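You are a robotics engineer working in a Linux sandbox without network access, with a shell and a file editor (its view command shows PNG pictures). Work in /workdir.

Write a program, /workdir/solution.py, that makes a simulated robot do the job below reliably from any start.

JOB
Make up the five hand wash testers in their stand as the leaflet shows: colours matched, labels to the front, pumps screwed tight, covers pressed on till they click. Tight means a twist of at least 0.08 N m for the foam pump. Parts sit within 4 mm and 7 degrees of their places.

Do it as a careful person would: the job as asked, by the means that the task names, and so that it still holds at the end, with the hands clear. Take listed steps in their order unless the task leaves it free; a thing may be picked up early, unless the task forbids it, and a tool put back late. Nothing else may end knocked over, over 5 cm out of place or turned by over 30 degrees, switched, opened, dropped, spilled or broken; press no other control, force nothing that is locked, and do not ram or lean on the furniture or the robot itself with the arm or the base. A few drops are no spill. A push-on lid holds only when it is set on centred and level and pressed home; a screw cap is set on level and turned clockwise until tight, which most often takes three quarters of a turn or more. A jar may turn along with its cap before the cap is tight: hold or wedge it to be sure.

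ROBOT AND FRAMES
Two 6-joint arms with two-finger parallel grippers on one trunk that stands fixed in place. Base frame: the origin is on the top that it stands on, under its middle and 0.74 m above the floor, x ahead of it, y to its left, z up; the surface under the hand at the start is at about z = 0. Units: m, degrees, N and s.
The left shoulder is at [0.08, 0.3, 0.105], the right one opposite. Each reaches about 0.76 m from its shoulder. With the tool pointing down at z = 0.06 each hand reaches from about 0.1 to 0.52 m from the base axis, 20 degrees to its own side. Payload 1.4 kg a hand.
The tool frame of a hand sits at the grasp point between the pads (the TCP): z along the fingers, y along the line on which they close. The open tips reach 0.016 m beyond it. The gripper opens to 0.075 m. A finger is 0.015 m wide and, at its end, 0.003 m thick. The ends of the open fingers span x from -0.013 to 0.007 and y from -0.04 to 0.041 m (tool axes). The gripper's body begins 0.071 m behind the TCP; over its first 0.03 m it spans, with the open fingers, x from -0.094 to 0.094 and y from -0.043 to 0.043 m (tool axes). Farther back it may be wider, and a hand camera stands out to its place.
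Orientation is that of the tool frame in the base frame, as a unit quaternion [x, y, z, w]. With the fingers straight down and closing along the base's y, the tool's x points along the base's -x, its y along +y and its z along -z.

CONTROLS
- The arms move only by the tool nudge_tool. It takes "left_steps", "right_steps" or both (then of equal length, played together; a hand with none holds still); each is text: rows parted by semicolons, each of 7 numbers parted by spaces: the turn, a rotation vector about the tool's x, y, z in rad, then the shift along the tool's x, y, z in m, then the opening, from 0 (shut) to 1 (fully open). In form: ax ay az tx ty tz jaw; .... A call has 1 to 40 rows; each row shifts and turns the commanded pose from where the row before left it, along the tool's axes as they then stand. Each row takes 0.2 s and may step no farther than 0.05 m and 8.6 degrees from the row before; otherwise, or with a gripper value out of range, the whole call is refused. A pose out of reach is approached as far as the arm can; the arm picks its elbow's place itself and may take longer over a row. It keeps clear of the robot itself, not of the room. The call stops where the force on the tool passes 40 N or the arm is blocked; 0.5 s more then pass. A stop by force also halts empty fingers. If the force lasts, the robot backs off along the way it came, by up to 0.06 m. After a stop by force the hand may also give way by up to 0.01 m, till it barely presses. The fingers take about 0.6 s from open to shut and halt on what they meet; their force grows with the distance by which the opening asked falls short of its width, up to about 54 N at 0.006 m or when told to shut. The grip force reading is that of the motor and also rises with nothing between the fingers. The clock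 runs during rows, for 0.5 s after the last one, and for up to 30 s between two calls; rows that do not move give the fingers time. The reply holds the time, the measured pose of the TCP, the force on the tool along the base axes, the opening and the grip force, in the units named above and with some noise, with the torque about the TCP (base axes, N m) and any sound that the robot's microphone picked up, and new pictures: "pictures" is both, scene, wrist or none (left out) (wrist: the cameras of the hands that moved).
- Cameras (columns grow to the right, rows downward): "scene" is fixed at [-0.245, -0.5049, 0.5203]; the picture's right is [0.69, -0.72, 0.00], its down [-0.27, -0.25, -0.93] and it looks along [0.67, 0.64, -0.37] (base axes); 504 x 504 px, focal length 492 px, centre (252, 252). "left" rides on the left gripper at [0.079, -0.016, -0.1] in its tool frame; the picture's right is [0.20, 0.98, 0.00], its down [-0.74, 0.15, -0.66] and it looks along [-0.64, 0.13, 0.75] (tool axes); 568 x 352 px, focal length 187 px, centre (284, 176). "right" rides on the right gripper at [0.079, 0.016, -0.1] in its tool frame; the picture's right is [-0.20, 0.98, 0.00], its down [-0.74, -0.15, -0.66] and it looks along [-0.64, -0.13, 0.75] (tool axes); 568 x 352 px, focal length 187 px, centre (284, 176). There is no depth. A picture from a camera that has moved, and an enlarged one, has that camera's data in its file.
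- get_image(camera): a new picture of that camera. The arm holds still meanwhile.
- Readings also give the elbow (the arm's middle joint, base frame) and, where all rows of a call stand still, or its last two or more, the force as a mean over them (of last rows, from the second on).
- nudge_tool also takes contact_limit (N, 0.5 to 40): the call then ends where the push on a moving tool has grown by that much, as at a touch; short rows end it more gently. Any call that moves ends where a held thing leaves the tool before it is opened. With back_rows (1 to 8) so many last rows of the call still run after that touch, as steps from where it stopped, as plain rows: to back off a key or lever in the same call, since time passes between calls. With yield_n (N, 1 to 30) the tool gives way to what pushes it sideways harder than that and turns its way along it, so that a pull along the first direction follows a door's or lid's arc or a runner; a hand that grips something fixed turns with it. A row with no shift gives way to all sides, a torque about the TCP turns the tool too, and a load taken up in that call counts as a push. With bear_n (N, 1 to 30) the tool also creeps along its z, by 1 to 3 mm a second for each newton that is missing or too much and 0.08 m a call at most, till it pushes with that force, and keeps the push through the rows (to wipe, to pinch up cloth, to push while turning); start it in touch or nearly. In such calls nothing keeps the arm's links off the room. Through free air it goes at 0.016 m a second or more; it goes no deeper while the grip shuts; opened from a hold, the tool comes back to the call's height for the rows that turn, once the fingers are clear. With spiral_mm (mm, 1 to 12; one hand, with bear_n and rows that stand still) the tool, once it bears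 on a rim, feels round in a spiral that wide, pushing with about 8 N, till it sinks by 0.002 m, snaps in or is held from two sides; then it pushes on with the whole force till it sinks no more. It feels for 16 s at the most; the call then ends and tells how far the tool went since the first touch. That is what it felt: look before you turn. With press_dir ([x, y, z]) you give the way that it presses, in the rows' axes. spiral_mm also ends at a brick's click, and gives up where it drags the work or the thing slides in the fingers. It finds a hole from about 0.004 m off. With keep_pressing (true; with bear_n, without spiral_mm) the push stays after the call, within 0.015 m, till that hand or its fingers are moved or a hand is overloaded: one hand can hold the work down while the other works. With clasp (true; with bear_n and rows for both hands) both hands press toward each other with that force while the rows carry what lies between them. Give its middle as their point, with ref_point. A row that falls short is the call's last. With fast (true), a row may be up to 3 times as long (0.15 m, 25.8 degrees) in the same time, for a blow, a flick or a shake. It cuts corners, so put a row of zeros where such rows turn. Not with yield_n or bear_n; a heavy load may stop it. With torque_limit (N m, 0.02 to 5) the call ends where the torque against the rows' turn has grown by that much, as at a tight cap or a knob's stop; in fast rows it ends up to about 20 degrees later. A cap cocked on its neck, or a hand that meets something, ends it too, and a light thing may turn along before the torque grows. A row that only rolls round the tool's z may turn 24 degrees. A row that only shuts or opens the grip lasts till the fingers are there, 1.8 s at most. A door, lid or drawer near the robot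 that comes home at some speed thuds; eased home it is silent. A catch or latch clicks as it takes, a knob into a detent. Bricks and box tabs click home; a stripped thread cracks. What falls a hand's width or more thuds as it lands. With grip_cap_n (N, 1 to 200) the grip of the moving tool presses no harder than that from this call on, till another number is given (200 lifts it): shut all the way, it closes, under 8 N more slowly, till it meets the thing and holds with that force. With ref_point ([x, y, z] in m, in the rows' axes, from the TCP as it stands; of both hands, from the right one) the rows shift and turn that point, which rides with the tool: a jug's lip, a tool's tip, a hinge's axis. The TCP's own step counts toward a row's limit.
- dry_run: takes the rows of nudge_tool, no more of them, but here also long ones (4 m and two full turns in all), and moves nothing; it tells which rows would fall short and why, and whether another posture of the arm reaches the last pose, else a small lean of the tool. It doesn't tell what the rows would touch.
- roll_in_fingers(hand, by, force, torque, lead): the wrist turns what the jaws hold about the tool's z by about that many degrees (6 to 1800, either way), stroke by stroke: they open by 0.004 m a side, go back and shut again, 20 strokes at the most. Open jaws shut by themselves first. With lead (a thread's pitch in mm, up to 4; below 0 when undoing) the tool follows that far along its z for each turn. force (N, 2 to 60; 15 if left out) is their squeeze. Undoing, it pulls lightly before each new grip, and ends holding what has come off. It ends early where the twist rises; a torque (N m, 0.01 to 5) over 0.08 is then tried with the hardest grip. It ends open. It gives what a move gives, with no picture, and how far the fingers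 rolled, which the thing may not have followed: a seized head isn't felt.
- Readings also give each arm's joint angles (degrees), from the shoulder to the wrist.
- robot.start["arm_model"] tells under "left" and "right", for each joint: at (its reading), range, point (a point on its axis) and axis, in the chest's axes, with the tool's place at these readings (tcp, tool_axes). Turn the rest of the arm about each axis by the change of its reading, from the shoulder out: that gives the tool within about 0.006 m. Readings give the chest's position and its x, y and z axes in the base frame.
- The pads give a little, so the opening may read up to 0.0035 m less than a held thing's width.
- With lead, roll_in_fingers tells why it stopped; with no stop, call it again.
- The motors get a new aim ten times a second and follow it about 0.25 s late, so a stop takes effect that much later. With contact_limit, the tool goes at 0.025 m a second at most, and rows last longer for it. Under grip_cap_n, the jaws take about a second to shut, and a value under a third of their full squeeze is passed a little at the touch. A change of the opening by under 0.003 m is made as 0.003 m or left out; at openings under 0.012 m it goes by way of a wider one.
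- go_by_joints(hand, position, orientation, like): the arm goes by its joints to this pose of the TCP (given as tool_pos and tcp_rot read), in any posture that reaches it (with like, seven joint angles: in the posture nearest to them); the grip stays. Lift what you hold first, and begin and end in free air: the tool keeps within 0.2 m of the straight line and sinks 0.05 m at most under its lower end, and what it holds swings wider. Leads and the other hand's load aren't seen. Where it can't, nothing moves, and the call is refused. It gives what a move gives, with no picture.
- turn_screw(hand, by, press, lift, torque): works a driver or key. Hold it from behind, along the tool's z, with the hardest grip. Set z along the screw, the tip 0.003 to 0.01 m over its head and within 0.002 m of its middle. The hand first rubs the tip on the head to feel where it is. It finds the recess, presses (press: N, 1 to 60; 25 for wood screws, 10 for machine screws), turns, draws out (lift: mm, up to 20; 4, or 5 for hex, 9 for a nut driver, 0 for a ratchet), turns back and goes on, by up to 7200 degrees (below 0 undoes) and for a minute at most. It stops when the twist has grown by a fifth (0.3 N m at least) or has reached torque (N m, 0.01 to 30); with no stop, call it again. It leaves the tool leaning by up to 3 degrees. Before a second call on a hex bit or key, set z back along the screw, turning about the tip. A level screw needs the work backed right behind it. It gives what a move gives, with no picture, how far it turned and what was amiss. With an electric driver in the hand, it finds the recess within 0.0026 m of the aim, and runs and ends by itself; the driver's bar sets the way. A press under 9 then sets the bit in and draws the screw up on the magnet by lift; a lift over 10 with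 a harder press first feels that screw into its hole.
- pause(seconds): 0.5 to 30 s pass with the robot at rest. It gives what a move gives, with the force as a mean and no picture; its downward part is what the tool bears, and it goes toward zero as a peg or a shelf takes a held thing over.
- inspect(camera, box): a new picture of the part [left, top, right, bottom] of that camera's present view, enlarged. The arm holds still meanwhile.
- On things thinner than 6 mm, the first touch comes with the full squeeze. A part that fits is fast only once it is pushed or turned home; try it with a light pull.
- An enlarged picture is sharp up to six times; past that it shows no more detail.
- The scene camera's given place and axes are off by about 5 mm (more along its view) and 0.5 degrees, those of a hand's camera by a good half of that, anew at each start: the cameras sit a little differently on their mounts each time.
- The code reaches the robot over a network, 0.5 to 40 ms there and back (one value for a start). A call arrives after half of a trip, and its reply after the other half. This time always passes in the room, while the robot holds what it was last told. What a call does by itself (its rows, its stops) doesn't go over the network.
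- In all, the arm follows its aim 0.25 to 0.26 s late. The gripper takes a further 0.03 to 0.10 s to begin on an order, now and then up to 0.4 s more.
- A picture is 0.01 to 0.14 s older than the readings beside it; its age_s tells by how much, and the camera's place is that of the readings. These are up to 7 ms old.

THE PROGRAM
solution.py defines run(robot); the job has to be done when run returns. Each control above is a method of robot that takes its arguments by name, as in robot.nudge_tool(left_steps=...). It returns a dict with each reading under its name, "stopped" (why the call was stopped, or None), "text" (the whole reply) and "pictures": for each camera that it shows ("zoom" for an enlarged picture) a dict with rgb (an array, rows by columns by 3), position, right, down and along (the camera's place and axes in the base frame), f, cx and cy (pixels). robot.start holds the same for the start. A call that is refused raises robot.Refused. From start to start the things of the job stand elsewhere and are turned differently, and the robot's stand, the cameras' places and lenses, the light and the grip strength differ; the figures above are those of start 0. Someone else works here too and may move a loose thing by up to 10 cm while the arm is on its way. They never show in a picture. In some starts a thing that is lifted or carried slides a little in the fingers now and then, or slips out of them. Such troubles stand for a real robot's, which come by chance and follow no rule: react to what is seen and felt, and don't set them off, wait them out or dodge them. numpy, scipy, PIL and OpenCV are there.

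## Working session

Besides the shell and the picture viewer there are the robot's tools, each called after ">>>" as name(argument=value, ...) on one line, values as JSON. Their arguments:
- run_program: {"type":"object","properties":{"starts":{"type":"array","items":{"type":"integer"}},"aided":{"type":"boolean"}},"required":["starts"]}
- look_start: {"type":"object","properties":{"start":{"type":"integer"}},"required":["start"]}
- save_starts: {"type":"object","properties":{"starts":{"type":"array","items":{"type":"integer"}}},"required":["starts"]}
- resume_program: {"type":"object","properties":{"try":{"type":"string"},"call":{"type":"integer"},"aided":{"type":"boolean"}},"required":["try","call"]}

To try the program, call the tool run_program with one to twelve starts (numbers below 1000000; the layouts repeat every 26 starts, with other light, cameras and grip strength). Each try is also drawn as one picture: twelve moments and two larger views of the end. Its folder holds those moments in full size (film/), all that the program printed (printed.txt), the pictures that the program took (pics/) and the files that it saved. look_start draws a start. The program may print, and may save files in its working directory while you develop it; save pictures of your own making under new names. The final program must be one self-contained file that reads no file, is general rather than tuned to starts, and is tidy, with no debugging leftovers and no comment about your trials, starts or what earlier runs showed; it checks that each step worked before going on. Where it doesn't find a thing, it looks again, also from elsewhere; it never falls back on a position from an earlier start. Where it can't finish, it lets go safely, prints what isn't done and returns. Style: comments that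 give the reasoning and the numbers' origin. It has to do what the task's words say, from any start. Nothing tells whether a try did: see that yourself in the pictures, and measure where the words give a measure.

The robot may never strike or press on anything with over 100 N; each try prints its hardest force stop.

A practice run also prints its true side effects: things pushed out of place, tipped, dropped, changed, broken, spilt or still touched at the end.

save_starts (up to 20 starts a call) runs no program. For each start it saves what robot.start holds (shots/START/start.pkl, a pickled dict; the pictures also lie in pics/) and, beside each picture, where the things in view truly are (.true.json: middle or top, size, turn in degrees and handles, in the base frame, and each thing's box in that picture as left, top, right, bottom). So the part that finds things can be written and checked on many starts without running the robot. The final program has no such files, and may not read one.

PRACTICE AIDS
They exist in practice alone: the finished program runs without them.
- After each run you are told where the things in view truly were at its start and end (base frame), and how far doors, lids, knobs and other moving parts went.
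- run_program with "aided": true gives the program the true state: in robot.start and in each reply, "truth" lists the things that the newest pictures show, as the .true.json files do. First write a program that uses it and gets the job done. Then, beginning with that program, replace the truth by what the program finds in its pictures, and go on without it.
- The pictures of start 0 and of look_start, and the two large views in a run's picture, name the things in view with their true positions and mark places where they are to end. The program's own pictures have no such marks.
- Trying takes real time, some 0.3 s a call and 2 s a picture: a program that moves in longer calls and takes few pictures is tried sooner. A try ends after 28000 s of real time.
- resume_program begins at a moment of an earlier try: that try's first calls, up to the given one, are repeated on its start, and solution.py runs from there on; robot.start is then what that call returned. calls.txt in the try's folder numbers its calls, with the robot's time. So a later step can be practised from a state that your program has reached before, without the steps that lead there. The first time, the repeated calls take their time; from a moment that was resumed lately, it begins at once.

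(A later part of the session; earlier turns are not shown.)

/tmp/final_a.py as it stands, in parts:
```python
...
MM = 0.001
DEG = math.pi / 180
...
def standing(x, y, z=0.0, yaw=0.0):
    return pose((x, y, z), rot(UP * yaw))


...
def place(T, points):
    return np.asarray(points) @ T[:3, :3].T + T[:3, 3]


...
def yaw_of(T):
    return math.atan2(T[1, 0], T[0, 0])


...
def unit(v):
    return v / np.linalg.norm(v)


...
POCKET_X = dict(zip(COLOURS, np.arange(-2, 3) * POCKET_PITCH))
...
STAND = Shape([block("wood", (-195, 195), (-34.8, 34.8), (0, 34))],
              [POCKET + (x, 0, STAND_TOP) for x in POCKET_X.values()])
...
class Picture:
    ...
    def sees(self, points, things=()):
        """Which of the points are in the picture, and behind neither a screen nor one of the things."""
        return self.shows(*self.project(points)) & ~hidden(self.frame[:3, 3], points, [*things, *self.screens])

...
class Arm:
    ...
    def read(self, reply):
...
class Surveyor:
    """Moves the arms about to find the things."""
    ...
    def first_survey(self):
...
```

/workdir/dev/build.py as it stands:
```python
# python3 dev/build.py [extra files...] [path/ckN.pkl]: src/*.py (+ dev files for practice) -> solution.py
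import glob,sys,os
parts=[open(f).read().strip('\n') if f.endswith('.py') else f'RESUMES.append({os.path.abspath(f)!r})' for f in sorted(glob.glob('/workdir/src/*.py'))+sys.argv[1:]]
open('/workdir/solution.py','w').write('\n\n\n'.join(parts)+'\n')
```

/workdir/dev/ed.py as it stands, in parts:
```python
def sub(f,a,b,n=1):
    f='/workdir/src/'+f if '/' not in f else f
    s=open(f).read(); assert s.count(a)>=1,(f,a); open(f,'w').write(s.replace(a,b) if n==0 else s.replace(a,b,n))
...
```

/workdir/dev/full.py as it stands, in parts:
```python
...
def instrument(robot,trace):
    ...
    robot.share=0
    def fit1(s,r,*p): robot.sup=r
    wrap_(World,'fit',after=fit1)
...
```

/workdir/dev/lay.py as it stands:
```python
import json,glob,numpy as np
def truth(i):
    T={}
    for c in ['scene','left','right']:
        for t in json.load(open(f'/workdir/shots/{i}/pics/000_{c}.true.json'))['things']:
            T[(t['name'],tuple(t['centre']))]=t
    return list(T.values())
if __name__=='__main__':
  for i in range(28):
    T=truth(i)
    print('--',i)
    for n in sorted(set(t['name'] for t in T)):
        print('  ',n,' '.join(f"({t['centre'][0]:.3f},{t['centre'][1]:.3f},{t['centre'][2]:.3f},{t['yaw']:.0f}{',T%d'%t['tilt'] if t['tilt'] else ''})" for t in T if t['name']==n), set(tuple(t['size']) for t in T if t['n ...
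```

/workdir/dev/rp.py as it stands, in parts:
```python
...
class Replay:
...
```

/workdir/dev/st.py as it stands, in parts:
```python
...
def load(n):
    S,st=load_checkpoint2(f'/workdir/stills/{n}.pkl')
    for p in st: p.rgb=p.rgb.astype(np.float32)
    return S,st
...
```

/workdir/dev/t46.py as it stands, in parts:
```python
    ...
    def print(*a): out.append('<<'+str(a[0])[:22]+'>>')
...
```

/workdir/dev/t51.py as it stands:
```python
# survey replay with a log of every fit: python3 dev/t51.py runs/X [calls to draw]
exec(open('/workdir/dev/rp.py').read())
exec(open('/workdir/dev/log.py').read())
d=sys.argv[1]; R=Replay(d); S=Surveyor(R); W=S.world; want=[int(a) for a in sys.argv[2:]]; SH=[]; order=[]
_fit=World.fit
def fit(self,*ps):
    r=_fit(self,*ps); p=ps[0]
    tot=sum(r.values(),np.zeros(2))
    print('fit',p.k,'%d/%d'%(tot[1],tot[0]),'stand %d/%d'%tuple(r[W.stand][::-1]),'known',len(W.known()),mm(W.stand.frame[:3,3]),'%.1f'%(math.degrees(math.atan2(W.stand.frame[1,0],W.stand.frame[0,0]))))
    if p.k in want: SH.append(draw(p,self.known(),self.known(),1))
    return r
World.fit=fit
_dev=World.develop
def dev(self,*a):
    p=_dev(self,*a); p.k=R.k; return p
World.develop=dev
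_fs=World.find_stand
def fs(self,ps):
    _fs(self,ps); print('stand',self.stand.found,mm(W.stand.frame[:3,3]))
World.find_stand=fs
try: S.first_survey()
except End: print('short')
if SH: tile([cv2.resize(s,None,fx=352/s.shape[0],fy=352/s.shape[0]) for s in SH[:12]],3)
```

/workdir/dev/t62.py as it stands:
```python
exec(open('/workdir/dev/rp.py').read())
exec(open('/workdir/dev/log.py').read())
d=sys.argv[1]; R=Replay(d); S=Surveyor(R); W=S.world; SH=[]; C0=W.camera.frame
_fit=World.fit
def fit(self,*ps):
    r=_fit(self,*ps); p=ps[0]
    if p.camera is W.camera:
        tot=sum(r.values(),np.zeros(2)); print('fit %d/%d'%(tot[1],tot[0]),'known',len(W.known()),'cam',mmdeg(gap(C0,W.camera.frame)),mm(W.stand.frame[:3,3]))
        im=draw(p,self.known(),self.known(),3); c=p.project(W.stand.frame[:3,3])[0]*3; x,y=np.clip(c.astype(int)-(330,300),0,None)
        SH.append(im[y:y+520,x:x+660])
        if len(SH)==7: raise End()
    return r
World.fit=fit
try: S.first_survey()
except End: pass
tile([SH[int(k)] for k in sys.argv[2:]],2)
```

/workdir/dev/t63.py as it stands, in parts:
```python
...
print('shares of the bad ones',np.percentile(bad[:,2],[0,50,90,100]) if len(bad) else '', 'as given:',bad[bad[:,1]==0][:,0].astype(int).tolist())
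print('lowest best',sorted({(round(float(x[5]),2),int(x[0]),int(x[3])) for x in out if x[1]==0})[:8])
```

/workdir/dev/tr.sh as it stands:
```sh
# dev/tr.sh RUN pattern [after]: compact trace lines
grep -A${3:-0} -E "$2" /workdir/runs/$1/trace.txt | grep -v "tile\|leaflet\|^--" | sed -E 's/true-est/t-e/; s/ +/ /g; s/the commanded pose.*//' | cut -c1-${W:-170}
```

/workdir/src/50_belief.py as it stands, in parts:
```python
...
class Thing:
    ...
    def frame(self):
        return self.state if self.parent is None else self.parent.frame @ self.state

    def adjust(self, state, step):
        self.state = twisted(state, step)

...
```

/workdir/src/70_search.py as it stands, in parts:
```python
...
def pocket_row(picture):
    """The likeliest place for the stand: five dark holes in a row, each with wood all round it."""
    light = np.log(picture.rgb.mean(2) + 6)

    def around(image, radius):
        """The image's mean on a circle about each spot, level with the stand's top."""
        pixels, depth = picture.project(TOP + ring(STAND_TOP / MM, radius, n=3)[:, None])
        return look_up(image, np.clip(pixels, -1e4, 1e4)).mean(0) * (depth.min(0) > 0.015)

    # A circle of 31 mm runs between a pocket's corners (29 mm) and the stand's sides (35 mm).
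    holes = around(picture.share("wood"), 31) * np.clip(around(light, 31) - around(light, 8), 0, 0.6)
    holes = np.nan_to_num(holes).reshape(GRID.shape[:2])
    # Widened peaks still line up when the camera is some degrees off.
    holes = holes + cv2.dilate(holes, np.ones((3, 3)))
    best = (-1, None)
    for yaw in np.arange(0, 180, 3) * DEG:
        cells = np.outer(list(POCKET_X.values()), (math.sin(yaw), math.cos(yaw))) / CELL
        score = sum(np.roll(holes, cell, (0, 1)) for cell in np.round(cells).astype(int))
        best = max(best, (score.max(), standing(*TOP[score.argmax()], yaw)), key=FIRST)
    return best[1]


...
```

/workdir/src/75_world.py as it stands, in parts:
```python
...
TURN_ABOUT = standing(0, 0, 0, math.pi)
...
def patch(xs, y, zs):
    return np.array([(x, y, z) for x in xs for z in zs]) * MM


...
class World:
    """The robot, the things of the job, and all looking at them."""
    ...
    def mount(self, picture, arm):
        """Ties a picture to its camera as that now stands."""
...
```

```bash
cd /workdir && sed -i "s/^print('lowest best'/print(bad.round(2).tolist()[:4]); print('lowest best'/" dev/t63.py && python3 - <<'EOF' > /tmp/runs.txt
import glob,os
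D={}
for d in sorted(glob.glob('runs/0[3-5]*start*')):
    if int(d[5:8])>=36 and os.path.exists(d+'/log.pkl') and (os.path.exists(d+'/ck31.pkl') or len(glob.glob(d+'/ck3?.pkl'))): D[int(d.split('start')[1])]=d
print('\n'.join(D.values()))
EOF
wc -l /tmp/runs.txt; sed '/class Sink/,$d' dev/t52.py > dev/t52b.py; (awk 'NR%2' /tmp/runs.txt | xargs python3 dev/t52b.py > /tmp/sv1.txt 2>&1 &) ; awk 'NR%2==0' /tmp/runs.txt | xargs python3 dev/t52b.py > /tmp/sv2.txt 2>&1; sleep 45; cat /tmp/sv1.txt /tmp/sv2.txt | wc -l
```

```text
55 /tmp/runs.txt
28
```

```bash
cd /workdir && pgrep -f t52b | wc -l; cat /tmp/sv1.txt /tmp/sv2.txt | sed -E "s/gauge [^ ]+ //; s/median /m/; s/ missing \[\]//; s/ bad \[\]//; s/_start/ /" | cut -c1-150 | sort -k2n | awk '{ if ($0 ~ /bad|missing|short|Error/ || $0 !~ /\[1, 1, 1\]/) print; else n++ } END {print n, "plain"}'
```

```text
0
                ~~~^^^^^^^^^
                ~~~^^^^^^^^^
              ~~~~~~~~^^^^^^^^^^^^^^^^^^^^^^^^^^^^^^^^^^^^^^^^^^^^^^^^^^^^^^^^^^^^^^
              ~~~~~~~~^^^^^^^^^^^^^^^^^^^^^^^^^^^^^^^^^^^^^^^^^^^^^^^^^^^^^^^^^^^^^^
            ~~~~~~~~~~~~~~^^
            ~~~~~~~~~~~~~~^^
    counts += self.fit(picture, start=start if picture is pictures[first] else None)[self.stand]
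    counts += self.fit(picture, start=start if picture is pictures[first] else None)[self.stand]
    n=len(LOG); _al(self,ps); TR.append((len(LOG)-n)//len(ps))
    n=len(LOG); _al(self,ps); TR.append((len(LOG)-n)//len(ps))
    try: st=S.first_survey()
    try: st=S.first_survey()
    world.align([picture for picture in pictures if picture.camera is camera])
    world.align([picture for picture in pictures if picture.camera is camera])
    ~~~~~~~~~~~^^^^^^^^^^^^^^^^^^^^^^^^^^^^^^^^^^^^^^^^^^^^^^^^^^^^^^^^^^^^^^^
    ~~~~~~~~~~~^^^^^^^^^^^^^^^^^^^^^^^^^^^^^^^^^^^^^^^^^^^^^^^^^^^^^^^^^^^^^^^
  File "/workdir/dev/t52b.py", line 10, in al
  File "/workdir/dev/t52b.py", line 10, in al
  File "/workdir/dev/t52b.py", line 14, in <module>
  File "/workdir/dev/t52b.py", line 14, in <module>
  File "/workdir/src/75_world.py", line 289, in align
  File "/workdir/src/75_world.py", line 289, in align
  File "/workdir/src/85_survey.py", line 146, in first_survey
  File "/workdir/src/85_survey.py", line 146, in first_survey
Traceback (most recent call last):
Traceback (most recent call last):
TypeError: fit() got an unexpected keyword argument 'start'
TypeError: fit() got an unexpected keyword argument 'start'
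 plain
```

```bash
cd /workdir && sed -i 's/def fit(self,\*ps):/def fit(self,*ps,**kw):/; s/_fit(self,\*ps)/_fit(self,*ps,**kw)/' dev/t52.py dev/t52b.py dev/t51.py dev/t62.py dev/r2.py && sed -i 's/def fit1(s,r,\*p):/def fit1(s,r,*p,**k):/' dev/full.py && cat > dev/sv.sh <<'EOF'
# survey replay of all runs in /tmp/runs.txt, two at a time; prints only the unusual ones
cd /workdir
awk 'NR%2' /tmp/runs.txt | xargs python3 dev/t52b.py > /tmp/sv1.txt 2>&1 &
awk 'NR%2==0' /tmp/runs.txt | xargs python3 dev/t52b.py > /tmp/sv2.txt 2>&1; wait
cat /tmp/sv1.txt /tmp/sv2.txt | grep -v skip | sed -E "s/gauge [^ ]+ //; s/median /m/; s/ missing \[\]//; s/ bad \[\]//; s/_start/ /" | cut -c1-170 | awk '{ if ($0 ~ /bad|missing|short|Error/ || $0 !~ /\[1, 1, 1\]/) print; else n++ } END {print n, "plain"}'
EOF
python3 dev/t52b.py runs/053_start1051 | cut -c1-200; bash dev/sv.sh
```

```text
053_start1051 34s [3, 1, 1] 0.80 0.80 0.76 gauge 1,-2,0.2 median 1.0 bad [] missing []
Still running in the background as job /tmp/bash_jobs.1000/c047ce3d2489 (pid 17811).
```

```bash
cat /tmp/bash_jobs.1000/c047ce3d2489/stdout | cut -c1-170; cd /workdir; cat /tmp/sv1.txt /tmp/sv2.txt | grep gauge | sed -E 's/.*\] ([0-9.]+) ([0-9.]+) ([0-9.]+) gauge.*median ([0-9.]+).*/\1 \2 \3 \4/' | python3 -c "
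import sys,numpy as np
a=np.loadtxt(sys.stdin);print(len(a),np.percentile(a,[0,10,50,100],axis=0).round(2).tolist())"
```

```text
053_start1051 34s [3, 1, 1] 0.80 0.80 0.76 gauge 1,-2,0.2 median 1.0 bad [] missing []
036 81 49s [26, 1, 1] 0.74 0.80 0.79 m0.8 bad ['blue bottle:yaw4']
036 91 37s [1, 1, 1] 0.76 0.81 0.82 m1.0 bad ['yellow pump:5mm']
041 1021 28s [1, 1, 1] 0.82 0.79 0.82 m0.7 bad ['yellow bottle:110mm', 'yellow bottle:yaw-29']
042 1026 28s [1, 2, 1] 0.74 0.80 0.77 m0.9
042 1028 30s [2, 1, 1] 0.73 0.81 0.77 m0.7
042 1032 38s [1, 1, 1] 0.77 0.81 0.79 m1.1 bad ['green cover:87mm', 'orange cover:153mm']
043 2003 31s [1, 1, 1] 0.74 0.80 0.77 m0.8 bad ['yellow pump:4mm']
050 2017 40s [1, 1, 1] 0.77 0.79 0.75 m1.1 bad ['stand:yaw-180']
053 1053 33s [1, 1, 1] 0.79 0.77 0.82 m1.3 bad ['yellow bottle:5mm']
036 85 34s [1, 1, 1] 0.77 0.83 0.80 m0.9 bad ['yellow bottle:107mm', 'yellow bottle:yaw-93']
036 89 38s [2, 1, 1] 0.74 0.81 0.79 m0.9
039 124 39s [17, 1, 1] 0.73 0.79 0.84 m1.0
040 139 41s [1, 1, 1] 0.82 0.79 0.80 m0.9 bad ['blue bottle:yaw5']
041 1025 35s [26, 1, 1] 0.74 0.80 0.78 m1.0
042 1029 33s [1, 1, 1] 0.80 0.79 0.76 m1.1 bad ['stand:yaw-180']
043 2002 31s [1, 1, 1] 0.78 0.77 0.82 m0.8 bad ['orange bottle:yaw4']
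043 2007 28s [1, 1, 1] 0.80 0.80 0.78 m1.0 bad ['green bottle:yaw-6']
043 2010 45s [1, 1, 1] 0.75 0.80 0.80 m1.3 bad ['yellow bottle:yaw5']
050 2020 32s [1, 1, 1] 0.74 0.76 0.81 m1.3 bad ['green cover:88mm', 'orange cover:154mm', 'stand:yaw180', 'orange bottle:yaw5']
36 plain
55 [[0.73, 0.71, 0.7, 0.6], [0.74, 0.77, 0.74, 0.8], [0.77, 0.8, 0.79, 0.9], [0.87, 0.84, 0.86, 1.5]]
```

```bash
cd /workdir && cat > dev/t64.py <<'EOF'
exec(open('/workdir/dev/rp.py').read())
exec(open('/workdir/dev/log.py').read())
_fs=World.front_sign
for d in sys.argv[1:]:
    R=Replay(d); S=Surveyor(R); W=S.world; L=[]
    def fs(self,p,t,F):
        r=_fs(self,p,t,F)
        if t is self.stand and r: L.append(('S' if p.camera is W.camera else 'L' if p.camera is W.arms[0].lens else 'R')+('+' if F[0,1]>0 else '-')+'%.1f'%r)
        return r
    World.front_sign=fs
    S.first_survey(); print(d,'facing %.1f'%W.stand.facing,'yaw %.0f'%(yaw_of(W.stand.frame)/DEG),' '.join(L[-9:]))
EOF
python3 dev/t64.py runs/050_start2017 runs/050_start2020 & python3 dev/t64.py runs/042_start1029 runs/042_start1032; wait; grep -h "FLIP stand" runs/050_start2017/trace.txt runs/050_start2020/trace.txt runs/042_start1029/trace.txt | cut -c1-80; grep -c "FLIP stand" runs/0[345]*/trace.txt | grep -v ":0"
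```

```text
runs/042_start1029 facing 0.0 yaw 88 
runs/042_start1032 facing 7.9 yaw -85 S+1.0 S+1.0 S+1.0 S+1.0 S+0.9 S+1.0 S+0.9 S+1.0
runs/050_start2017 facing 0.0 yaw 88 
runs/050_start2020 facing 0.0 yaw 95 
   78s c39   FLIP stand -0.25 
   76s c34   FLIP stand -0.24 
   79s c39   FLIP stand -0.66 
runs/042_start1029/trace.txt:1
runs/050_start2017/trace.txt:1
runs/050_start2020/trace.txt:1
```

```bash
cd /workdir && cat > /tmp/e2.py <<'EOF'
exec(open('/workdir/dev/ed.py').read())
sub('70_search.py','''    best = (-1, None)
    for yaw in np.arange(0, 180, 3) * DEG:''','''    best = (-1, None)
    # Until its tags have been seen, its front is taken to be the side toward the robot.
    for yaw in np.arange(-180, 0, 3) * DEG:''')
EOF
python3 /tmp/e2.py; W=170 bash dev/tr.sh 053_start1053 "." | grep -B7 -A6 "hand's way"
```

```text
 217s c151 to home lean 0 tilt 11
 224s c162 gate 33.0 OK n 1 0.7 -0.4 0.7 / -0.0 -0.1 -0.2 t-e [0.0, 0.6, -0.9] z0.085 yaw-79.0 tilt1
 227s c164 gate 14.0 OK n 0 0.6 -0.2 1.2 / -0.6 -0.6 1.8 t-e [-0.4, -0.3, -1.4] z0.066 yaw-78.0 tilt1
 229s c166 gate 0.0 OK n 0 0.6 -0.9 5.3 / -0.3 -0.1 0.8 t-e [-0.5, -0.1, -1.5] z0.056 yaw-80.0 tilt0
 233s c169 TRUE NEW tester bottle [289.0, 56.0, 52.0] -78.0 0
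 233s c170 measure green bottle 2.0 lean 0 share 0.85 twist 0.05 t-e [0.7, -0.0, -2.2] z0.052 yaw-78.0 tilt0
 233s c170 TAKE pink bottle left cost 4.9 w 32 tilt 20 lean 0 facing 20.1 [561.3, 341.6, -0.2] t-e [-2.4, -0.4, 1.0] z0.044 yaw144.0 tilt0
 250s c183 !! take something is in the left hand's way
 252s c185 TAKE pink bottle left cost 4.9 w 46 tilt 30 lean 0 facing 23.8 [561.1, 341.8, -0.3] t-e [-2.1, -0.6, 1.0] z0.044 yaw144.0 tilt0
 260s c187 shift right [180.2, -31.3, 273.0]
 272s c204 held 45.6 share 0.82 -0.1 0.3 -0.6 / -0.8 -0.0 -0.5 t-e [-1.1, -1.2, 0.8] z0.062 yaw144.0 tilt0
 272s c204 to ('stopover', [140.0, 94.0, 0.0], 0) tilt 30
 277s c206 shift right [182.5, -27.0, 271.3]
 291s c217 TRUE NEW tester bottle [143.0, 94.0, 44.0] -30.0 0
```

```bash
cd /workdir && python3 -c "
import cv2,numpy as np,glob
ims=[]
for r in ['052_start1051','052_start1052','052_start1053','053_start1053']:
    fs=sorted(glob.glob('runs/'+r+'/film/*.png'))
    a,b=[(255*(cv2.imread(f,0)[:330,120:520]/255)**.7).astype(np.uint8) for f in (fs[0],fs[-1])]
    i=np.dstack([a,a,b]); cv2.putText(i,r,(5,15),0,.5,(0,255,255),1); ims.append(i)
cv2.imwrite('dev/m.png',np.hstack(ims))"
```

```text
(no output)
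```

View /workdir/dev/m.png

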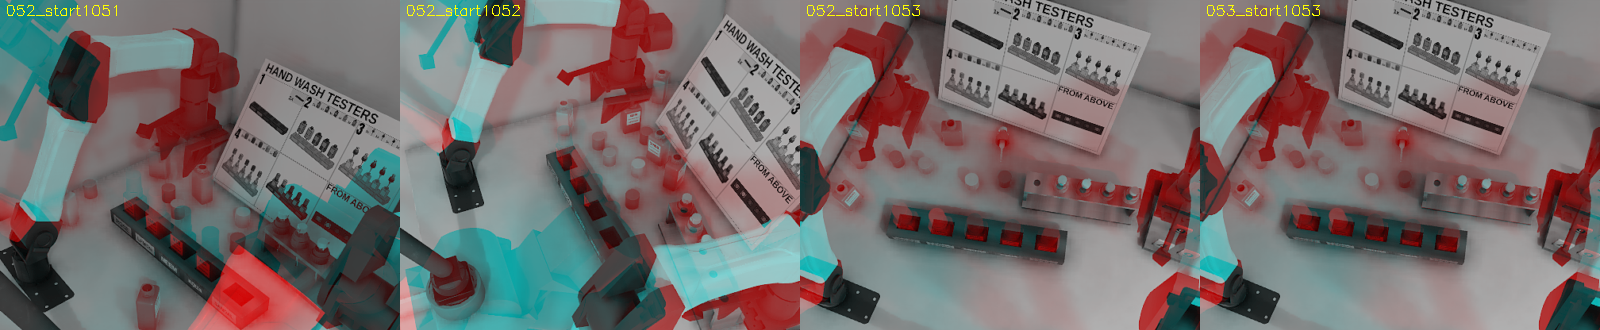

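```bash
cd /workdir && python3 dev/build.py dev/log.py dev/full.py && rm -rf /tmp/src_054 && cp -r src /tmp/src_054 && python3 dev/t52b.py runs/050_start2017 | cut -c1-160
```

```text
050_start2017 38s [1, 1, 1] 0.77 0.79 0.74 gauge 1,-1,0.1 median 1.1 bad [] missing []
```

>>> run_program(starts=[1051,1056,1057,1058,1059,1060,1061,1062,1063], aided=true)

```text
start 1051: the program ran to its end; ended at 1699 s after 1328 calls; force stops 0; side effects: none; picture: runs/054_start1051/film.png
truly, at the start (base frame, m): tester stand middle [0.302, 0.144, 0.017], turned -88.0 degrees; tester bottle middle [0.441, 0.41, 0.044], turned 119.0 degrees; tester bottle middle [0.187, 0.401, 0.044], turned 112.0 degrees; tester bottle middle [0.165, 0.065, 0.044], turned 40.0 degrees; tester bottle middle [0.549, 0.399, 0.044], turned 121.0 degrees; tester bottle middle [0.461, 0.277, 0.044], turned 83.0 degrees; foam pump middle [0.457, -0.012, 0.065], turned -92.0 degrees; pump cover middle [0.383, 0.265, 0.017], turned 71.0 degrees; foam pump middle [0.451, -0.209, 0.022], turned 134.0 degrees; pump cover middle [0.473, 0.156, 0.017], turned 41.0 degrees; foam pump middle [0.459, 0.038, 0.065], turned 8.0 degrees; pump cover middle [0.402, 0.323, 0.017], turned 74.0 degrees; foam pump middle [0.455, -0.062, 0.065], turned 58.0 degrees; pump cover middle [0.41, 0.103, 0.017], turned 87.0 degrees; foam pump middle [0.453, -0.112, 0.065], turned 108.0 degrees; pump cover middle [0.273, 0.447, 0.017], turned 97.0 degrees
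truly, at the end (base frame, m): tester stand middle [0.302, 0.144, 0.017], turned -88.0 degrees; tester bottle middle [0.296, 0.296, 0.052], turned -88.0 degrees; tester bottle middle [0.298, 0.219, 0.052], turned -87.0 degrees; tester bottle middle [0.301, 0.144, 0.052], turned -87.0 degrees; tester bottle middle [0.305, 0.068, 0.052], turned -89.0 degrees; tester bottle middle [0.308, -0.009, 0.052], turned -88.0 degrees; foam pump middle [0.296, 0.296, 0.075], turned -76.0 degrees; pump cover middle [0.296, 0.296, 0.116], turned 132.0 degrees; foam pump middle [0.298, 0.219, 0.075], turned -150.0 degrees; pump cover middle [0.298, 0.219, 0.116], turned 18.0 degrees; foam pump middle [0.301, 0.144, 0.075], turned 18.0 degrees; pump cover middle [0.301, 0.144, 0.116], turned 64.0 degrees; foam pump middle [0.305, 0.068, 0.075], turned 92.0 degrees; pump cover middle [0.305, 0.068, 0.116], turned 106.0 degrees; foam pump middle [0.308, -0.009, 0.075], turned 126.0 degrees; pump cover middle [0.308, -0.009, 0.116], turned -48.0 degrees
the yellow pump is not fast yet
the yellow cover is not as it was
All five testers are made up.
cpu 223 wall 1749 MB 421

start 1056: the program ran to its end; ended at 1841 s after 1487 calls; force stops 0; side effects: none; picture: runs/054_start1056/film.png
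truly, at the start (base frame, m): tester stand middle [0.242, 0.087, 0.017], turned -104.0 degrees; tester bottle middle [0.481, 0.092, 0.044], turned 16.0 degrees; tester bottle middle [0.448, 0.333, 0.044], turned -100.0 degrees; tester bottle middle [0.225, -0.229, 0.044], turned -146.0 degrees; tester bottle middle [0.533, 0.333, 0.044], turned 143.0 degrees; tester bottle middle [0.445, 0.251, 0.044], turned 144.0 degrees; foam pump middle [0.457, -0.08, 0.065], turned -98.0 degrees; pump cover middle [0.414, 0.189, 0.017], turned 87.0 degrees; foam pump middle [0.436, -0.229, 0.065], turned -48.0 degrees; pump cover middle [0.36, 0.223, 0.017], turned -65.0 degrees; foam pump middle [0.464, -0.031, 0.065], turned 2.0 degrees; pump cover middle [0.361, 0.329, 0.017], turned 89.0 degrees; foam pump middle [0.45, -0.13, 0.065], turned 52.0 degrees; pump cover middle [0.368, 0.053, 0.017], turned -93.0 degrees; foam pump middle [0.443, -0.179, 0.065], turned 102.0 degrees; pump cover middle [0.292, 0.356, 0.017], turned -123.0 degrees
truly, at the end (base frame, m): tester stand middle [0.242, 0.087, 0.017], turned -104.0 degrees; tester bottle middle [0.279, 0.234, 0.052], turned -104.0 degrees; tester bottle middle [0.26, 0.16, 0.052], turned -104.0 degrees; tester bottle middle [0.243, 0.087, 0.052], turned -104.0 degrees; tester bottle middle [0.224, 0.013, 0.052], turned -103.0 degrees; tester bottle middle [0.206, -0.061, 0.052], turned -104.0 degrees; foam pump middle [0.279, 0.234, 0.075], turned -17.0 degrees; pump cover middle [0.279, 0.234, 0.116], turned 130.0 degrees; foam pump middle [0.26, 0.16, 0.075], turned -156.0 degrees; pump cover middle [0.26, 0.16, 0.116], turned 95.0 degrees; foam pump middle [0.243, 0.087, 0.075], turned -37.0 degrees; pump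 cover middle [0.243, 0.087, 0.116], turned 35.0 degrees; foam pump middle [0.224, 0.013, 0.075], turned -41.0 degrees; pump cover middle [0.224, 0.013, 0.116], turned -85.0 degrees; foam pump middle [0.206, -0.061, 0.075], turned 97.0 degrees; pump cover middle [0.206, -0.061, 0.116], turned -76.0 degrees
the left arm stopped: stopped in row 5 (left hand): the held thing left the tool; the commanded pose is now the measured one
the blue bottle has slipped out
the yellow cover is not as it was
the orange cover is not in its place
All five testers are made up.
cpu 275 wall 1981 MB 464

start 1057: the program ran to its end; ended at 1481 s after 1211 calls; force stops 0; side effects: none; picture: runs/054_start1057/film.png
truly, at the start (base frame, m): tester stand middle [0.226, 0.069, 0.017], turned -89.0 degrees; tester bottle middle [0.414, 0.138, 0.044], turned 115.0 degrees; tester bottle middle [0.217, 0.373, 0.044], turned 110.0 degrees; tester bottle middle [0.323, 0.097, 0.044], turned 145.0 degrees; tester bottle middle [0.392, 0.323, 0.044], turned -170.0 degrees; tester bottle middle [0.399, 0.262, 0.044], turned -83.0 degrees; foam pump middle [0.363, -0.099, 0.065], turned -93.0 degrees; pump cover middle [0.245, 0.302, 0.017], turned 76.0 degrees; foam pump middle [0.355, -0.249, 0.065], turned -43.0 degrees; pump cover middle [0.324, 0.172, 0.017], turned 86.0 degrees; foam pump middle [0.366, -0.049, 0.065], turned 7.0 degrees; pump cover middle [0.323, 0.27, 0.017], turned 95.0 degrees; foam pump middle [0.361, -0.149, 0.065], turned 57.0 degrees; pump cover middle [0.36, 0.028, 0.017], turned 116.0 degrees; foam pump middle [0.358, -0.199, 0.065], turned 107.0 degrees; pump cover middle [0.351, 0.389, 0.017], turned 89.0 degrees
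truly, at the end (base frame, m): tester stand middle [0.226, 0.069, 0.017], turned -89.0 degrees; tester bottle middle [0.224, 0.221, 0.052], turned -89.0 degrees; tester bottle middle [0.225, 0.145, 0.052], turned -90.0 degrees; tester bottle middle [0.227, -0.006, 0.052], turned -89.0 degrees; tester bottle middle [0.228, -0.082, 0.052], turned -89.0 degrees; foam pump middle [0.224, 0.221, 0.075], turned -92.0 degrees; pump cover middle [0.224, 0.221, 0.116], turned -37.0 degrees; foam pump middle [0.225, 0.145, 0.075], turned -27.0 degrees; pump cover middle [0.225, 0.145, 0.116], turned 107.0 degrees; pump cover middle [0.227, 0.07, 0.116], turned 63.0 degrees; foam pump middle [0.227, -0.006, 0.075], turned -39.0 degrees; pump cover middle [0.227, -0.006, 0.116], turned 72.0 degrees; foam pump middle [0.228, -0.082, 0.075], turned 84.0 degrees; pump cover middle [0.228, -0.082, 0.116], turned -62.0 degrees; figure four tile middle [0.31, -0.328, 0.032], turned -90.0 degrees; figure nine tile middle [0.31, -0.384, 0.032], turned -90.0 degrees
All five testers are made up.
cpu 204 wall 1613 MB 382

start 1058: the program ran to its end; ended at 1374 s after 1152 calls; force stops 0; side effects: none; picture: runs/054_start1058/film.png
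truly, at the start (base frame, m): tester stand middle [0.215, 0.16, 0.017], turned -85.0 degrees; tester bottle middle [0.344, 0.448, 0.044], turned 31.0 degrees; tester bottle middle [0.489, 0.462, 0.044], turned 127.0 degrees; tester bottle middle [0.422, 0.246, 0.044], turned -56.0 degrees; tester bottle middle [0.391, 0.345, 0.044], turned -40.0 degrees; foam pump middle [0.382, 0.04, 0.065], turned -92.0 degrees; pump cover middle [0.302, 0.328, 0.017], turned -112.0 degrees; foam pump middle [0.376, -0.11, 0.065], turned -42.0 degrees; pump cover middle [0.353, 0.152, 0.017], turned 102.0 degrees; foam pump middle [0.383, 0.09, 0.065], turned 8.0 degrees; pump cover middle [0.249, 0.397, 0.017], turned 93.0 degrees; foam pump middle [0.38, -0.01, 0.065], turned 58.0 degrees; pump cover middle [0.349, 0.213, 0.017], turned 121.0 degrees; foam pump middle [0.378, -0.06, 0.065], turned 108.0 degrees; pump cover middle [0.251, 0.471, 0.017], turned -1.0 degrees; figure one tile middle [0.356, -0.312, 0.032], turned -90.0 degrees
truly, at the end (base frame, m): tester stand middle [0.215, 0.16, 0.017], turned -85.0 degrees; tester bottle middle [0.203, 0.312, 0.052], turned -84.0 degrees; tester bottle middle [0.209, 0.237, 0.052], turned -84.0 degrees; tester bottle middle [0.216, 0.16, 0.052], turned -84.0 degrees; tester bottle middle [0.222, 0.084, 0.052], turned -85.0 degrees; tester bottle middle [0.228, 0.009, 0.052], turned -86.0 degrees; foam pump middle [0.203, 0.312, 0.075], turned -74.0 degrees; pump cover middle [0.203, 0.312, 0.116], turned -69.0 degrees; foam pump middle [0.209, 0.237, 0.075], turned 38.0 degrees; pump cover middle [0.209, 0.237, 0.116], turned 133.0 degrees; foam pump middle [0.216, 0.16, 0.075], turned 8.0 degrees; pump cover middle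 [0.216, 0.16, 0.116], turned 78.0 degrees; foam pump middle [0.222, 0.084, 0.075], turned 40.0 degrees; pump cover middle [0.222, 0.084, 0.116], turned 23.0 degrees; foam pump middle [0.228, 0.009, 0.075], turned 125.0 degrees; pump cover middle [0.228, 0.009, 0.116], turned -120.0 degrees
All five testers are made up.
cpu 208 wall 1528 MB 374

start 1059: the program ran to its end; ended at 1465 s after 1157 calls; force stops 0; side effects: none; picture: runs/054_start1059/film.png
truly, at the start (base frame, m): tester stand middle [0.29, 0.117, 0.017], turned -90.0 degrees; tester bottle middle [0.197, 0.078, 0.044], turned -124.0 degrees; tester bottle middle [0.245, 0.353, 0.044], turned -80.0 degrees; tester bottle middle [0.466, 0.112, 0.044], turned 135.0 degrees; tester bottle middle [0.335, 0.42, 0.044], turned 180.0 degrees; tester bottle middle [0.566, 0.344, 0.044], turned 48.0 degrees; foam pump middle [0.468, -0.073, 0.065], turned -90.0 degrees; pump cover middle [0.411, 0.214, 0.017], turned 88.0 degrees; foam pump middle [0.445, -0.277, 0.02], turned -87.0 degrees; pump cover middle [0.385, 0.155, 0.017], turned 96.0 degrees; foam pump middle [0.468, -0.023, 0.065], turned 10.0 degrees; pump cover middle [0.415, 0.279, 0.017], turned -178.0 degrees; foam pump middle [0.468, -0.123, 0.065], turned 60.0 degrees; pump cover middle [0.42, 0.049, 0.017], turned 75.0 degrees; foam pump middle [0.469, -0.173, 0.065], turned 110.0 degrees; pump cover middle [0.393, 0.38, 0.017], turned 26.0 degrees
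truly, at the end (base frame, m): tester stand middle [0.29, 0.117, 0.017], turned -90.0 degrees; tester bottle middle [0.291, 0.268, 0.052], turned -89.0 degrees; tester bottle middle [0.29, 0.192, 0.052], turned -90.0 degrees; tester bottle middle [0.29, 0.117, 0.052], turned -90.0 degrees; tester bottle middle [0.289, 0.04, 0.052], turned -90.0 degrees; tester bottle middle [0.289, -0.036, 0.052], turned -89.0 degrees; foam pump middle [0.291, 0.268, 0.075], turned 7.0 degrees; pump cover middle [0.291, 0.268, 0.116], turned 52.0 degrees; foam pump middle [0.29, 0.192, 0.075], turned -176.0 degrees; pump cover middle [0.29, 0.192, 0.116], turned 140.0 degrees; foam pump middle [0.29, 0.117, 0.075], turned -126.0 degrees; pump cover middle [0.29, 0.117, 0.116], turned 81.0 degrees; foam pump middle [0.289, 0.04, 0.075], turned 72.0 degrees; pump cover middle [0.289, 0.04, 0.116], turned 102.0 degrees; foam pump middle [0.289, -0.036, 0.075], turned 120.0 degrees; pump cover middle [0.289, -0.036, 0.116], turned -18.0 degrees
All five testers are made up.
cpu 217 wall 1570 MB 392

start 1060: the program ran to its end; ended at 1532 s after 1216 calls; force stops 0; side effects: none; picture: runs/054_start1060/film.png
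truly, at the start (base frame, m): tester stand middle [0.297, 0.045, 0.017], turned -92.0 degrees; tester bottle middle [0.498, 0.226, 0.044], turned 36.0 degrees; tester bottle middle [0.523, 0.325, 0.044], turned -30.0 degrees; tester bottle middle [0.29, 0.33, 0.044], turned -29.0 degrees; tester bottle middle [0.516, 0.12, 0.044], turned 32.0 degrees; tester bottle middle [0.354, 0.407, 0.044], turned 178.0 degrees; foam pump middle [0.5, -0.055, 0.065], turned -90.0 degrees; pump cover middle [0.414, 0.213, 0.017], turned 83.0 degrees; foam pump middle [0.473, -0.257, 0.022], turned -152.0 degrees; pump cover middle [0.383, 0.158, 0.017], turned 113.0 degrees; foam pump middle [0.5, -0.005, 0.065], turned 10.0 degrees; pump cover middle [0.375, 0.303, 0.017], turned 76.0 degrees; foam pump middle [0.5, -0.105, 0.065], turned 60.0 degrees; pump cover middle [0.409, 0.1, 0.017], turned 99.0 degrees; foam pump middle [0.5, -0.155, 0.065], turned 110.0 degrees; pump cover middle [0.458, 0.371, 0.017], turned 80.0 degrees
truly, at the end (base frame, m): tester stand middle [0.297, 0.045, 0.017], turned -92.0 degrees; tester bottle middle [0.303, 0.197, 0.052], turned -93.0 degrees; tester bottle middle [0.3, 0.121, 0.052], turned -92.0 degrees; tester bottle middle [0.297, 0.045, 0.052], turned -91.0 degrees; tester bottle middle [0.294, -0.031, 0.052], turned -91.0 degrees; tester bottle middle [0.292, -0.107, 0.052], turned -92.0 degrees; foam pump middle [0.303, 0.197, 0.075], turned -130.0 degrees; pump cover middle [0.303, 0.197, 0.116], turned 156.0 degrees; foam pump middle [0.3, 0.121, 0.075], turned -116.0 degrees; pump cover middle [0.3, 0.121, 0.116], turned 141.0 degrees; foam pump middle [0.297, 0.045, 0.075], turned -14.0 degrees; pump cover middle [0.297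, 0.045, 0.116], turned 17.0 degrees; foam pump middle [0.294, -0.031, 0.075], turned 33.0 degrees; pump cover middle [0.294, -0.031, 0.116], turned 153.0 degrees; foam pump middle [0.292, -0.107, 0.075], turned 53.0 degrees; pump cover middle [0.292, -0.107, 0.116], turned -27.0 degrees
the stand has been moved
the pink cover is not as it was
All five testers are made up.
cpu 232 wall 1650 MB 464

start 1061: the program ran to its end; ended at 1431 s after 1060 calls; force stops 0; side effects: none; picture: runs/054_start1061/film.png
truly, at the start (base frame, m): tester stand middle [0.258, 0.066, 0.017], turned -97.0 degrees; tester bottle middle [0.464, 0.366, 0.044], turned 151.0 degrees; tester bottle middle [0.468, 0.29, 0.044], turned -81.0 degrees; tester bottle middle [0.384, 0.037, 0.044], turned 20.0 degrees; tester bottle middle [0.543, 0.345, 0.044], turned -141.0 degrees; tester bottle middle [0.462, 0.069, 0.044], turned 11.0 degrees; foam pump middle [0.406, -0.091, 0.065], turned -82.0 degrees; pump cover middle [0.397, 0.221, 0.017], turned 75.0 degrees; foam pump middle [0.426, -0.239, 0.065], turned -32.0 degrees; pump cover middle [0.352, 0.155, 0.017], turned 85.0 degrees; foam pump middle [0.399, -0.041, 0.065], turned 18.0 degrees; pump cover middle [0.456, 0.192, 0.017], turned 95.0 degrees; foam pump middle [0.412, -0.14, 0.065], turned 68.0 degrees; pump cover middle [0.361, 0.101, 0.017], turned 103.0 degrees; foam pump middle [0.419, -0.19, 0.065], turned 118.0 degrees; pump cover middle [0.299, 0.308, 0.017], turned 107.0 degrees
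truly, at the end (base frame, m): tester stand middle [0.258, 0.066, 0.017], turned -97.0 degrees; tester bottle middle [0.277, 0.217, 0.052], turned -96.0 degrees; tester bottle middle [0.267, 0.142, 0.052], turned -97.0 degrees; tester bottle middle [0.258, 0.067, 0.052], turned -96.0 degrees; tester bottle middle [0.248, -0.01, 0.052], turned -98.0 degrees; tester bottle middle [0.238, -0.085, 0.052], turned -96.0 degrees; foam pump middle [0.277, 0.217, 0.075], turned -120.0 degrees; pump cover middle [0.277, 0.217, 0.116], turned 84.0 degrees; foam pump middle [0.267, 0.142, 0.075], turned -128.0 degrees; pump cover middle [0.267, 0.142, 0.116], turned 118.0 degrees; foam pump middle [0.258, 0.067, 0.075], turned -90.0 degrees; pump cover middle [0.258, 0.067, 0.116], turned 19.0 degrees; foam pump middle [0.248, -0.01, 0.075], turned 73.0 degrees; pump cover middle [0.248, -0.01, 0.116], turned 88.0 degrees; foam pump middle [0.238, -0.085, 0.075], turned 129.0 degrees; pump cover middle [0.238, -0.085, 0.116], turned 4.0 degrees
All five testers are made up.
cpu 174 wall 1511 MB 392

start 1062: the program ran to its end; ended at 1307 s after 1007 calls; force stops 0; side effects: none; picture: runs/054_start1062/film.png
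truly, at the start (base frame, m): tester stand middle [0.202, 0.044, 0.017], turned -80.0 degrees; tester bottle middle [0.41, 0.151, 0.044], turned -102.0 degrees; tester bottle middle [0.479, 0.378, 0.044], turned -34.0 degrees; tester bottle middle [0.314, -0.019, 0.044], turned -49.0 degrees; tester bottle middle [0.4, 0.332, 0.044], turned -34.0 degrees; tester bottle middle [0.406, 0.23, 0.044], turned -135.0 degrees; foam pump middle [0.414, -0.036, 0.065], turned -88.0 degrees; pump cover middle [0.277, 0.29, 0.017], turned 117.0 degrees; foam pump middle [0.418, -0.186, 0.065], turned -38.0 degrees; pump cover middle [0.301, 0.17, 0.017], turned 93.0 degrees; foam pump middle [0.413, 0.014, 0.065], turned 12.0 degrees; pump cover middle [0.332, 0.225, 0.017], turned 107.0 degrees; foam pump middle [0.416, -0.086, 0.065], turned 62.0 degrees; pump cover middle [0.341, 0.094, 0.017], turned -140.0 degrees; foam pump middle [0.417, -0.136, 0.065], turned 112.0 degrees; pump cover middle [0.237, 0.392, 0.017], turned 100.0 degrees
truly, at the end (base frame, m): tester stand middle [0.202, 0.044, 0.017], turned -80.0 degrees; tester bottle middle [0.177, 0.193, 0.052], turned -80.0 degrees; tester bottle middle [0.189, 0.118, 0.052], turned -79.0 degrees; tester bottle middle [0.201, 0.044, 0.052], turned -80.0 degrees; tester bottle middle [0.214, -0.032, 0.052], turned -80.0 degrees; tester bottle middle [0.227, -0.106, 0.052], turned -81.0 degrees; foam pump middle [0.177, 0.193, 0.075], turned 39.0 degrees; pump cover middle [0.177, 0.193, 0.116], turned 100.0 degrees; foam pump middle [0.189, 0.118, 0.075], turned 107.0 degrees; pump cover middle [0.189, 0.118, 0.116], turned 88.0 degrees; foam pump middle [0.201, 0.044, 0.075], turned 8.0 degrees; pump cover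 middle [0.201, 0.044, 0.116], turned 60.0 degrees; foam pump middle [0.214, -0.032, 0.075], turned 107.0 degrees; pump cover middle [0.214, -0.032, 0.116], turned 176.0 degrees; foam pump middle [0.227, -0.106, 0.075], turned -124.0 degrees; pump cover middle [0.227, -0.106, 0.116], turned -73.0 degrees
All five testers are made up.
cpu 173 wall 1408 MB 464

start 1063: the program ran to its end; ended at 1386 s after 1131 calls; force stops 0; side effects: none; picture: runs/054_start1063/film.png
truly, at the start (base frame, m): tester stand middle [0.196, 0.062, 0.017], turned 93.0 degrees; tester bottle middle [0.334, 0.144, 0.044], turned -89.0 degrees; tester bottle middle [0.467, 0.372, 0.044], turned -158.0 degrees; tester bottle middle [0.338, 0.076, 0.044], turned -83.0 degrees; tester bottle middle [0.083, 0.095, 0.044], turned 59.0 degrees; tester bottle middle [0.357, 0.265, 0.044], turned -82.0 degrees; foam pump middle [0.321, -0.053, 0.065], turned -95.0 degrees; pump cover middle [0.229, 0.299, 0.017], turned -144.0 degrees; foam pump middle [0.307, -0.202, 0.065], turned -45.0 degrees; pump cover middle [0.285, 0.216, 0.017], turned 64.0 degrees; foam pump middle [0.326, -0.003, 0.065], turned 5.0 degrees; pump cover middle [0.295, 0.274, 0.017], turned 76.0 degrees; foam pump middle [0.317, -0.103, 0.065], turned 55.0 degrees; pump cover middle [0.279, 0.104, 0.017], turned -146.0 degrees; foam pump middle [0.312, -0.153, 0.065], turned 105.0 degrees; pump cover middle [0.37, 0.329, 0.017], turned 79.0 degrees
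truly, at the end (base frame, m): tester stand middle [0.196, 0.062, 0.017], turned 93.0 degrees; tester bottle middle [0.204, -0.09, 0.052], turned 93.0 degrees; tester bottle middle [0.201, -0.013, 0.052], turned 93.0 degrees; tester bottle middle [0.196, 0.062, 0.052], turned 93.0 degrees; tester bottle middle [0.193, 0.139, 0.052], turned 93.0 degrees; tester bottle middle [0.189, 0.214, 0.052], turned 93.0 degrees; foam pump middle [0.204, -0.09, 0.075], turned -77.0 degrees; pump cover middle [0.204, -0.09, 0.116], turned 51.0 degrees; foam pump middle [0.201, -0.013, 0.075], turned 94.0 degrees; pump cover middle [0.201, -0.013, 0.116], turned -80.0 degrees; foam pump middle [0.196, 0.062, 0.075], turned 7.0 degrees; pump cover middle [0.196, 0.062, 0.116], turned -58.0 degrees; foam pump middle [0.193, 0.139, 0.075], turned 53.0 degrees; pump cover middle [0.193, 0.139, 0.116], turned -110.0 degrees; foam pump middle [0.189, 0.214, 0.075], turned 96.0 degrees; pump cover middle [0.189, 0.214, 0.116], turned 8.0 degrees
All five testers are made up.
cpu 178 wall 1478 MB 335
```

```bash
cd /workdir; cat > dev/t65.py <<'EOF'
exec(open('/workdir/dev/rp.py').read())
from lay import truth
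class Rb: pass
for n in range(26):
    r=Rb(); r.start=pickle.load(open(f'shots/{n}/start.pkl','rb')); S=Surveyor(r); W=S.world
    s=[t for t in truth(n) if t['name']=='tester stand'][0]; F=standing(*s['centre'][:2],0,s['yaw']*DEG); out=[]
    tags=np.vstack([patch(x/MM+np.arange(-20,21,8),-34.8,(11,23)) for x in POCKET_X.values()])
    for arm,q in S.lookouts+[(a,S.parked[a]) for a in S.arms]:
        arm.q=q; arm.adjust(arm.state,0); p=W.mount(W.whole[arm.side],arm); p.screens=arm.fingers+arm.body[-1:]; e=0
        for T in (F,F@TURN_ABOUT):
            if unit(p.frame[:3,3]-place(T,STAND.middle+(0,STAND.low[1],0)))@T[:3,1]<-.2: e+=p.sees(place(T,tags)).sum()/30
        out.append(e)
    if sum(out[:8])<1.5 or n==23: print(n,s['centre'][:2],s['yaw'],np.round(out,1).tolist())
EOF
python3 dev/t65.py; W=150 bash dev/tr.sh 054_start1063 "FLIP stand|SURVEY|TAKE" | head -4; W=170 bash dev/tr.sh 054_start1060 "." | grep -B4 -A3 "stand has been"
```

```text
3 [0.196, 0.067] -90.0 [0.0, 0.0, 0.0, 0.0, 0.0, 0.0, 0.0, 0.0, 0.0, 0.0, 0.0, 0.0, 1.2, 0.0, 0.0, 0.0, 0.0, 0.0]
9 [0.153, 0.031] -95.0 [0.0, 0.0, 0.0, 0.0, 0.0, 0.0, 0.0, 0.0, 0.0, 0.0, 0.0, 0.1, 1.3, 1.6, 1.6, 1.6, 0.0, 0.0]
14 [0.205, 0.035] -91.0 [0.0, 0.0, 0.0, 0.0, 0.0, 0.0, 0.0, 0.0, 0.0, 0.0, 0.0, 0.0, 0.0, 0.0, 0.0, 0.0, 0.0, 0.0]
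15 [0.223, 0.166] -92.0 [0.0, 0.0, 0.0, 0.0, 0.0, 0.0, 0.0, 0.0, 0.0, 0.0, 0.0, 0.0, 0.0, 0.0, 0.0, 0.0, 0.0, 0.0]
17 [0.226, 0.069] -89.0 [0.0, 0.0, 0.0, 0.0, 0.0, 0.0, 0.0, 0.0, 0.0, 0.0, 0.0, 0.0, 0.0, 0.0, 0.0, 0.0, 0.0, 0.0]
18 [0.215, 0.16] -85.0 [0.0, 0.0, 0.0, 0.0, 0.0, 0.0, 0.0, 0.0, 0.0, 0.0, 0.0, 0.0, 0.0, 0.0, 0.0, 0.0, 0.0, 0.0]
22 [0.202, 0.044] -80.0 [0.0, 0.0, 0.0, 0.0, 0.0, 0.0, 0.0, 0.0, 0.0, 0.0, 0.0, 0.0, 1.3, 0.0, 1.6, 0.0, 0.0, 0.0]
23 [0.196, 0.062] 93.0 [0.0, 0.0, 0.0, 0.0, 0.0, 0.0, 0.0, 0.0, 0.0, 0.0, 0.0, 0.0, 1.2, 0.0, 1.8, 0.0, 0.0, 0.0]
 42s c31 SURVEY [] wall 449.2 cpu 30
 42s c31 TAKE blue bottle left cost 0.0 w 46 tilt 0 lean 0 facing 4.5 [81.4, 97.1, 0.4] t-e [1.5, -1.9, 0.3] z0.044 yaw59.0 tilt0
 107s c78 TAKE yellow bottle left cost 0.4 w 32 tilt 20 lean 0 facing 10.9 [467.6, 373.7, -0.6] t-e [-0.6, -1.5, 1.4] z0.044 yaw-158.0 tilt0
 144s c124 TAKE orange bottle left cost 0.4 w 32 tilt 10 lean 0 facing 21.0 [356.1, 266.3, 0.1] t-e [0.7, -1.2, 0.6] z0.044 yaw-82.0 tilt0
 252s c232 to ('stopover', [164.0, 28.0, 0.0], 0) tilt 41
 257s c234 shift right [283.1, -171.4, 359.7]
 274s c246 TRUE NEW tester bottle [165.0, 30.0, 44.0] -30.0 0
 274s c247 RELOCATE stand 0.03 True
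 274s c247 !! follow_up the stand has been moved
 274s c247 TAKE orange bottle right cost 0.0 w 32 tilt 0 lean 0 facing 44.7 [165.4, 28.3, 0.2] t-e [-0.6, 1.7, 0.5] z0.044 yaw-30.0 tilt0
 278s c249 shift left [379.6, 166.3, 276.4]
 290s c260 held 31.7 share 0.72 0.2 -0.5 -1.0 / -0.0 -0.1 1.8 t-e [0.2, -1.9, -2.2] z0.059 yaw-30.0 tilt1
```

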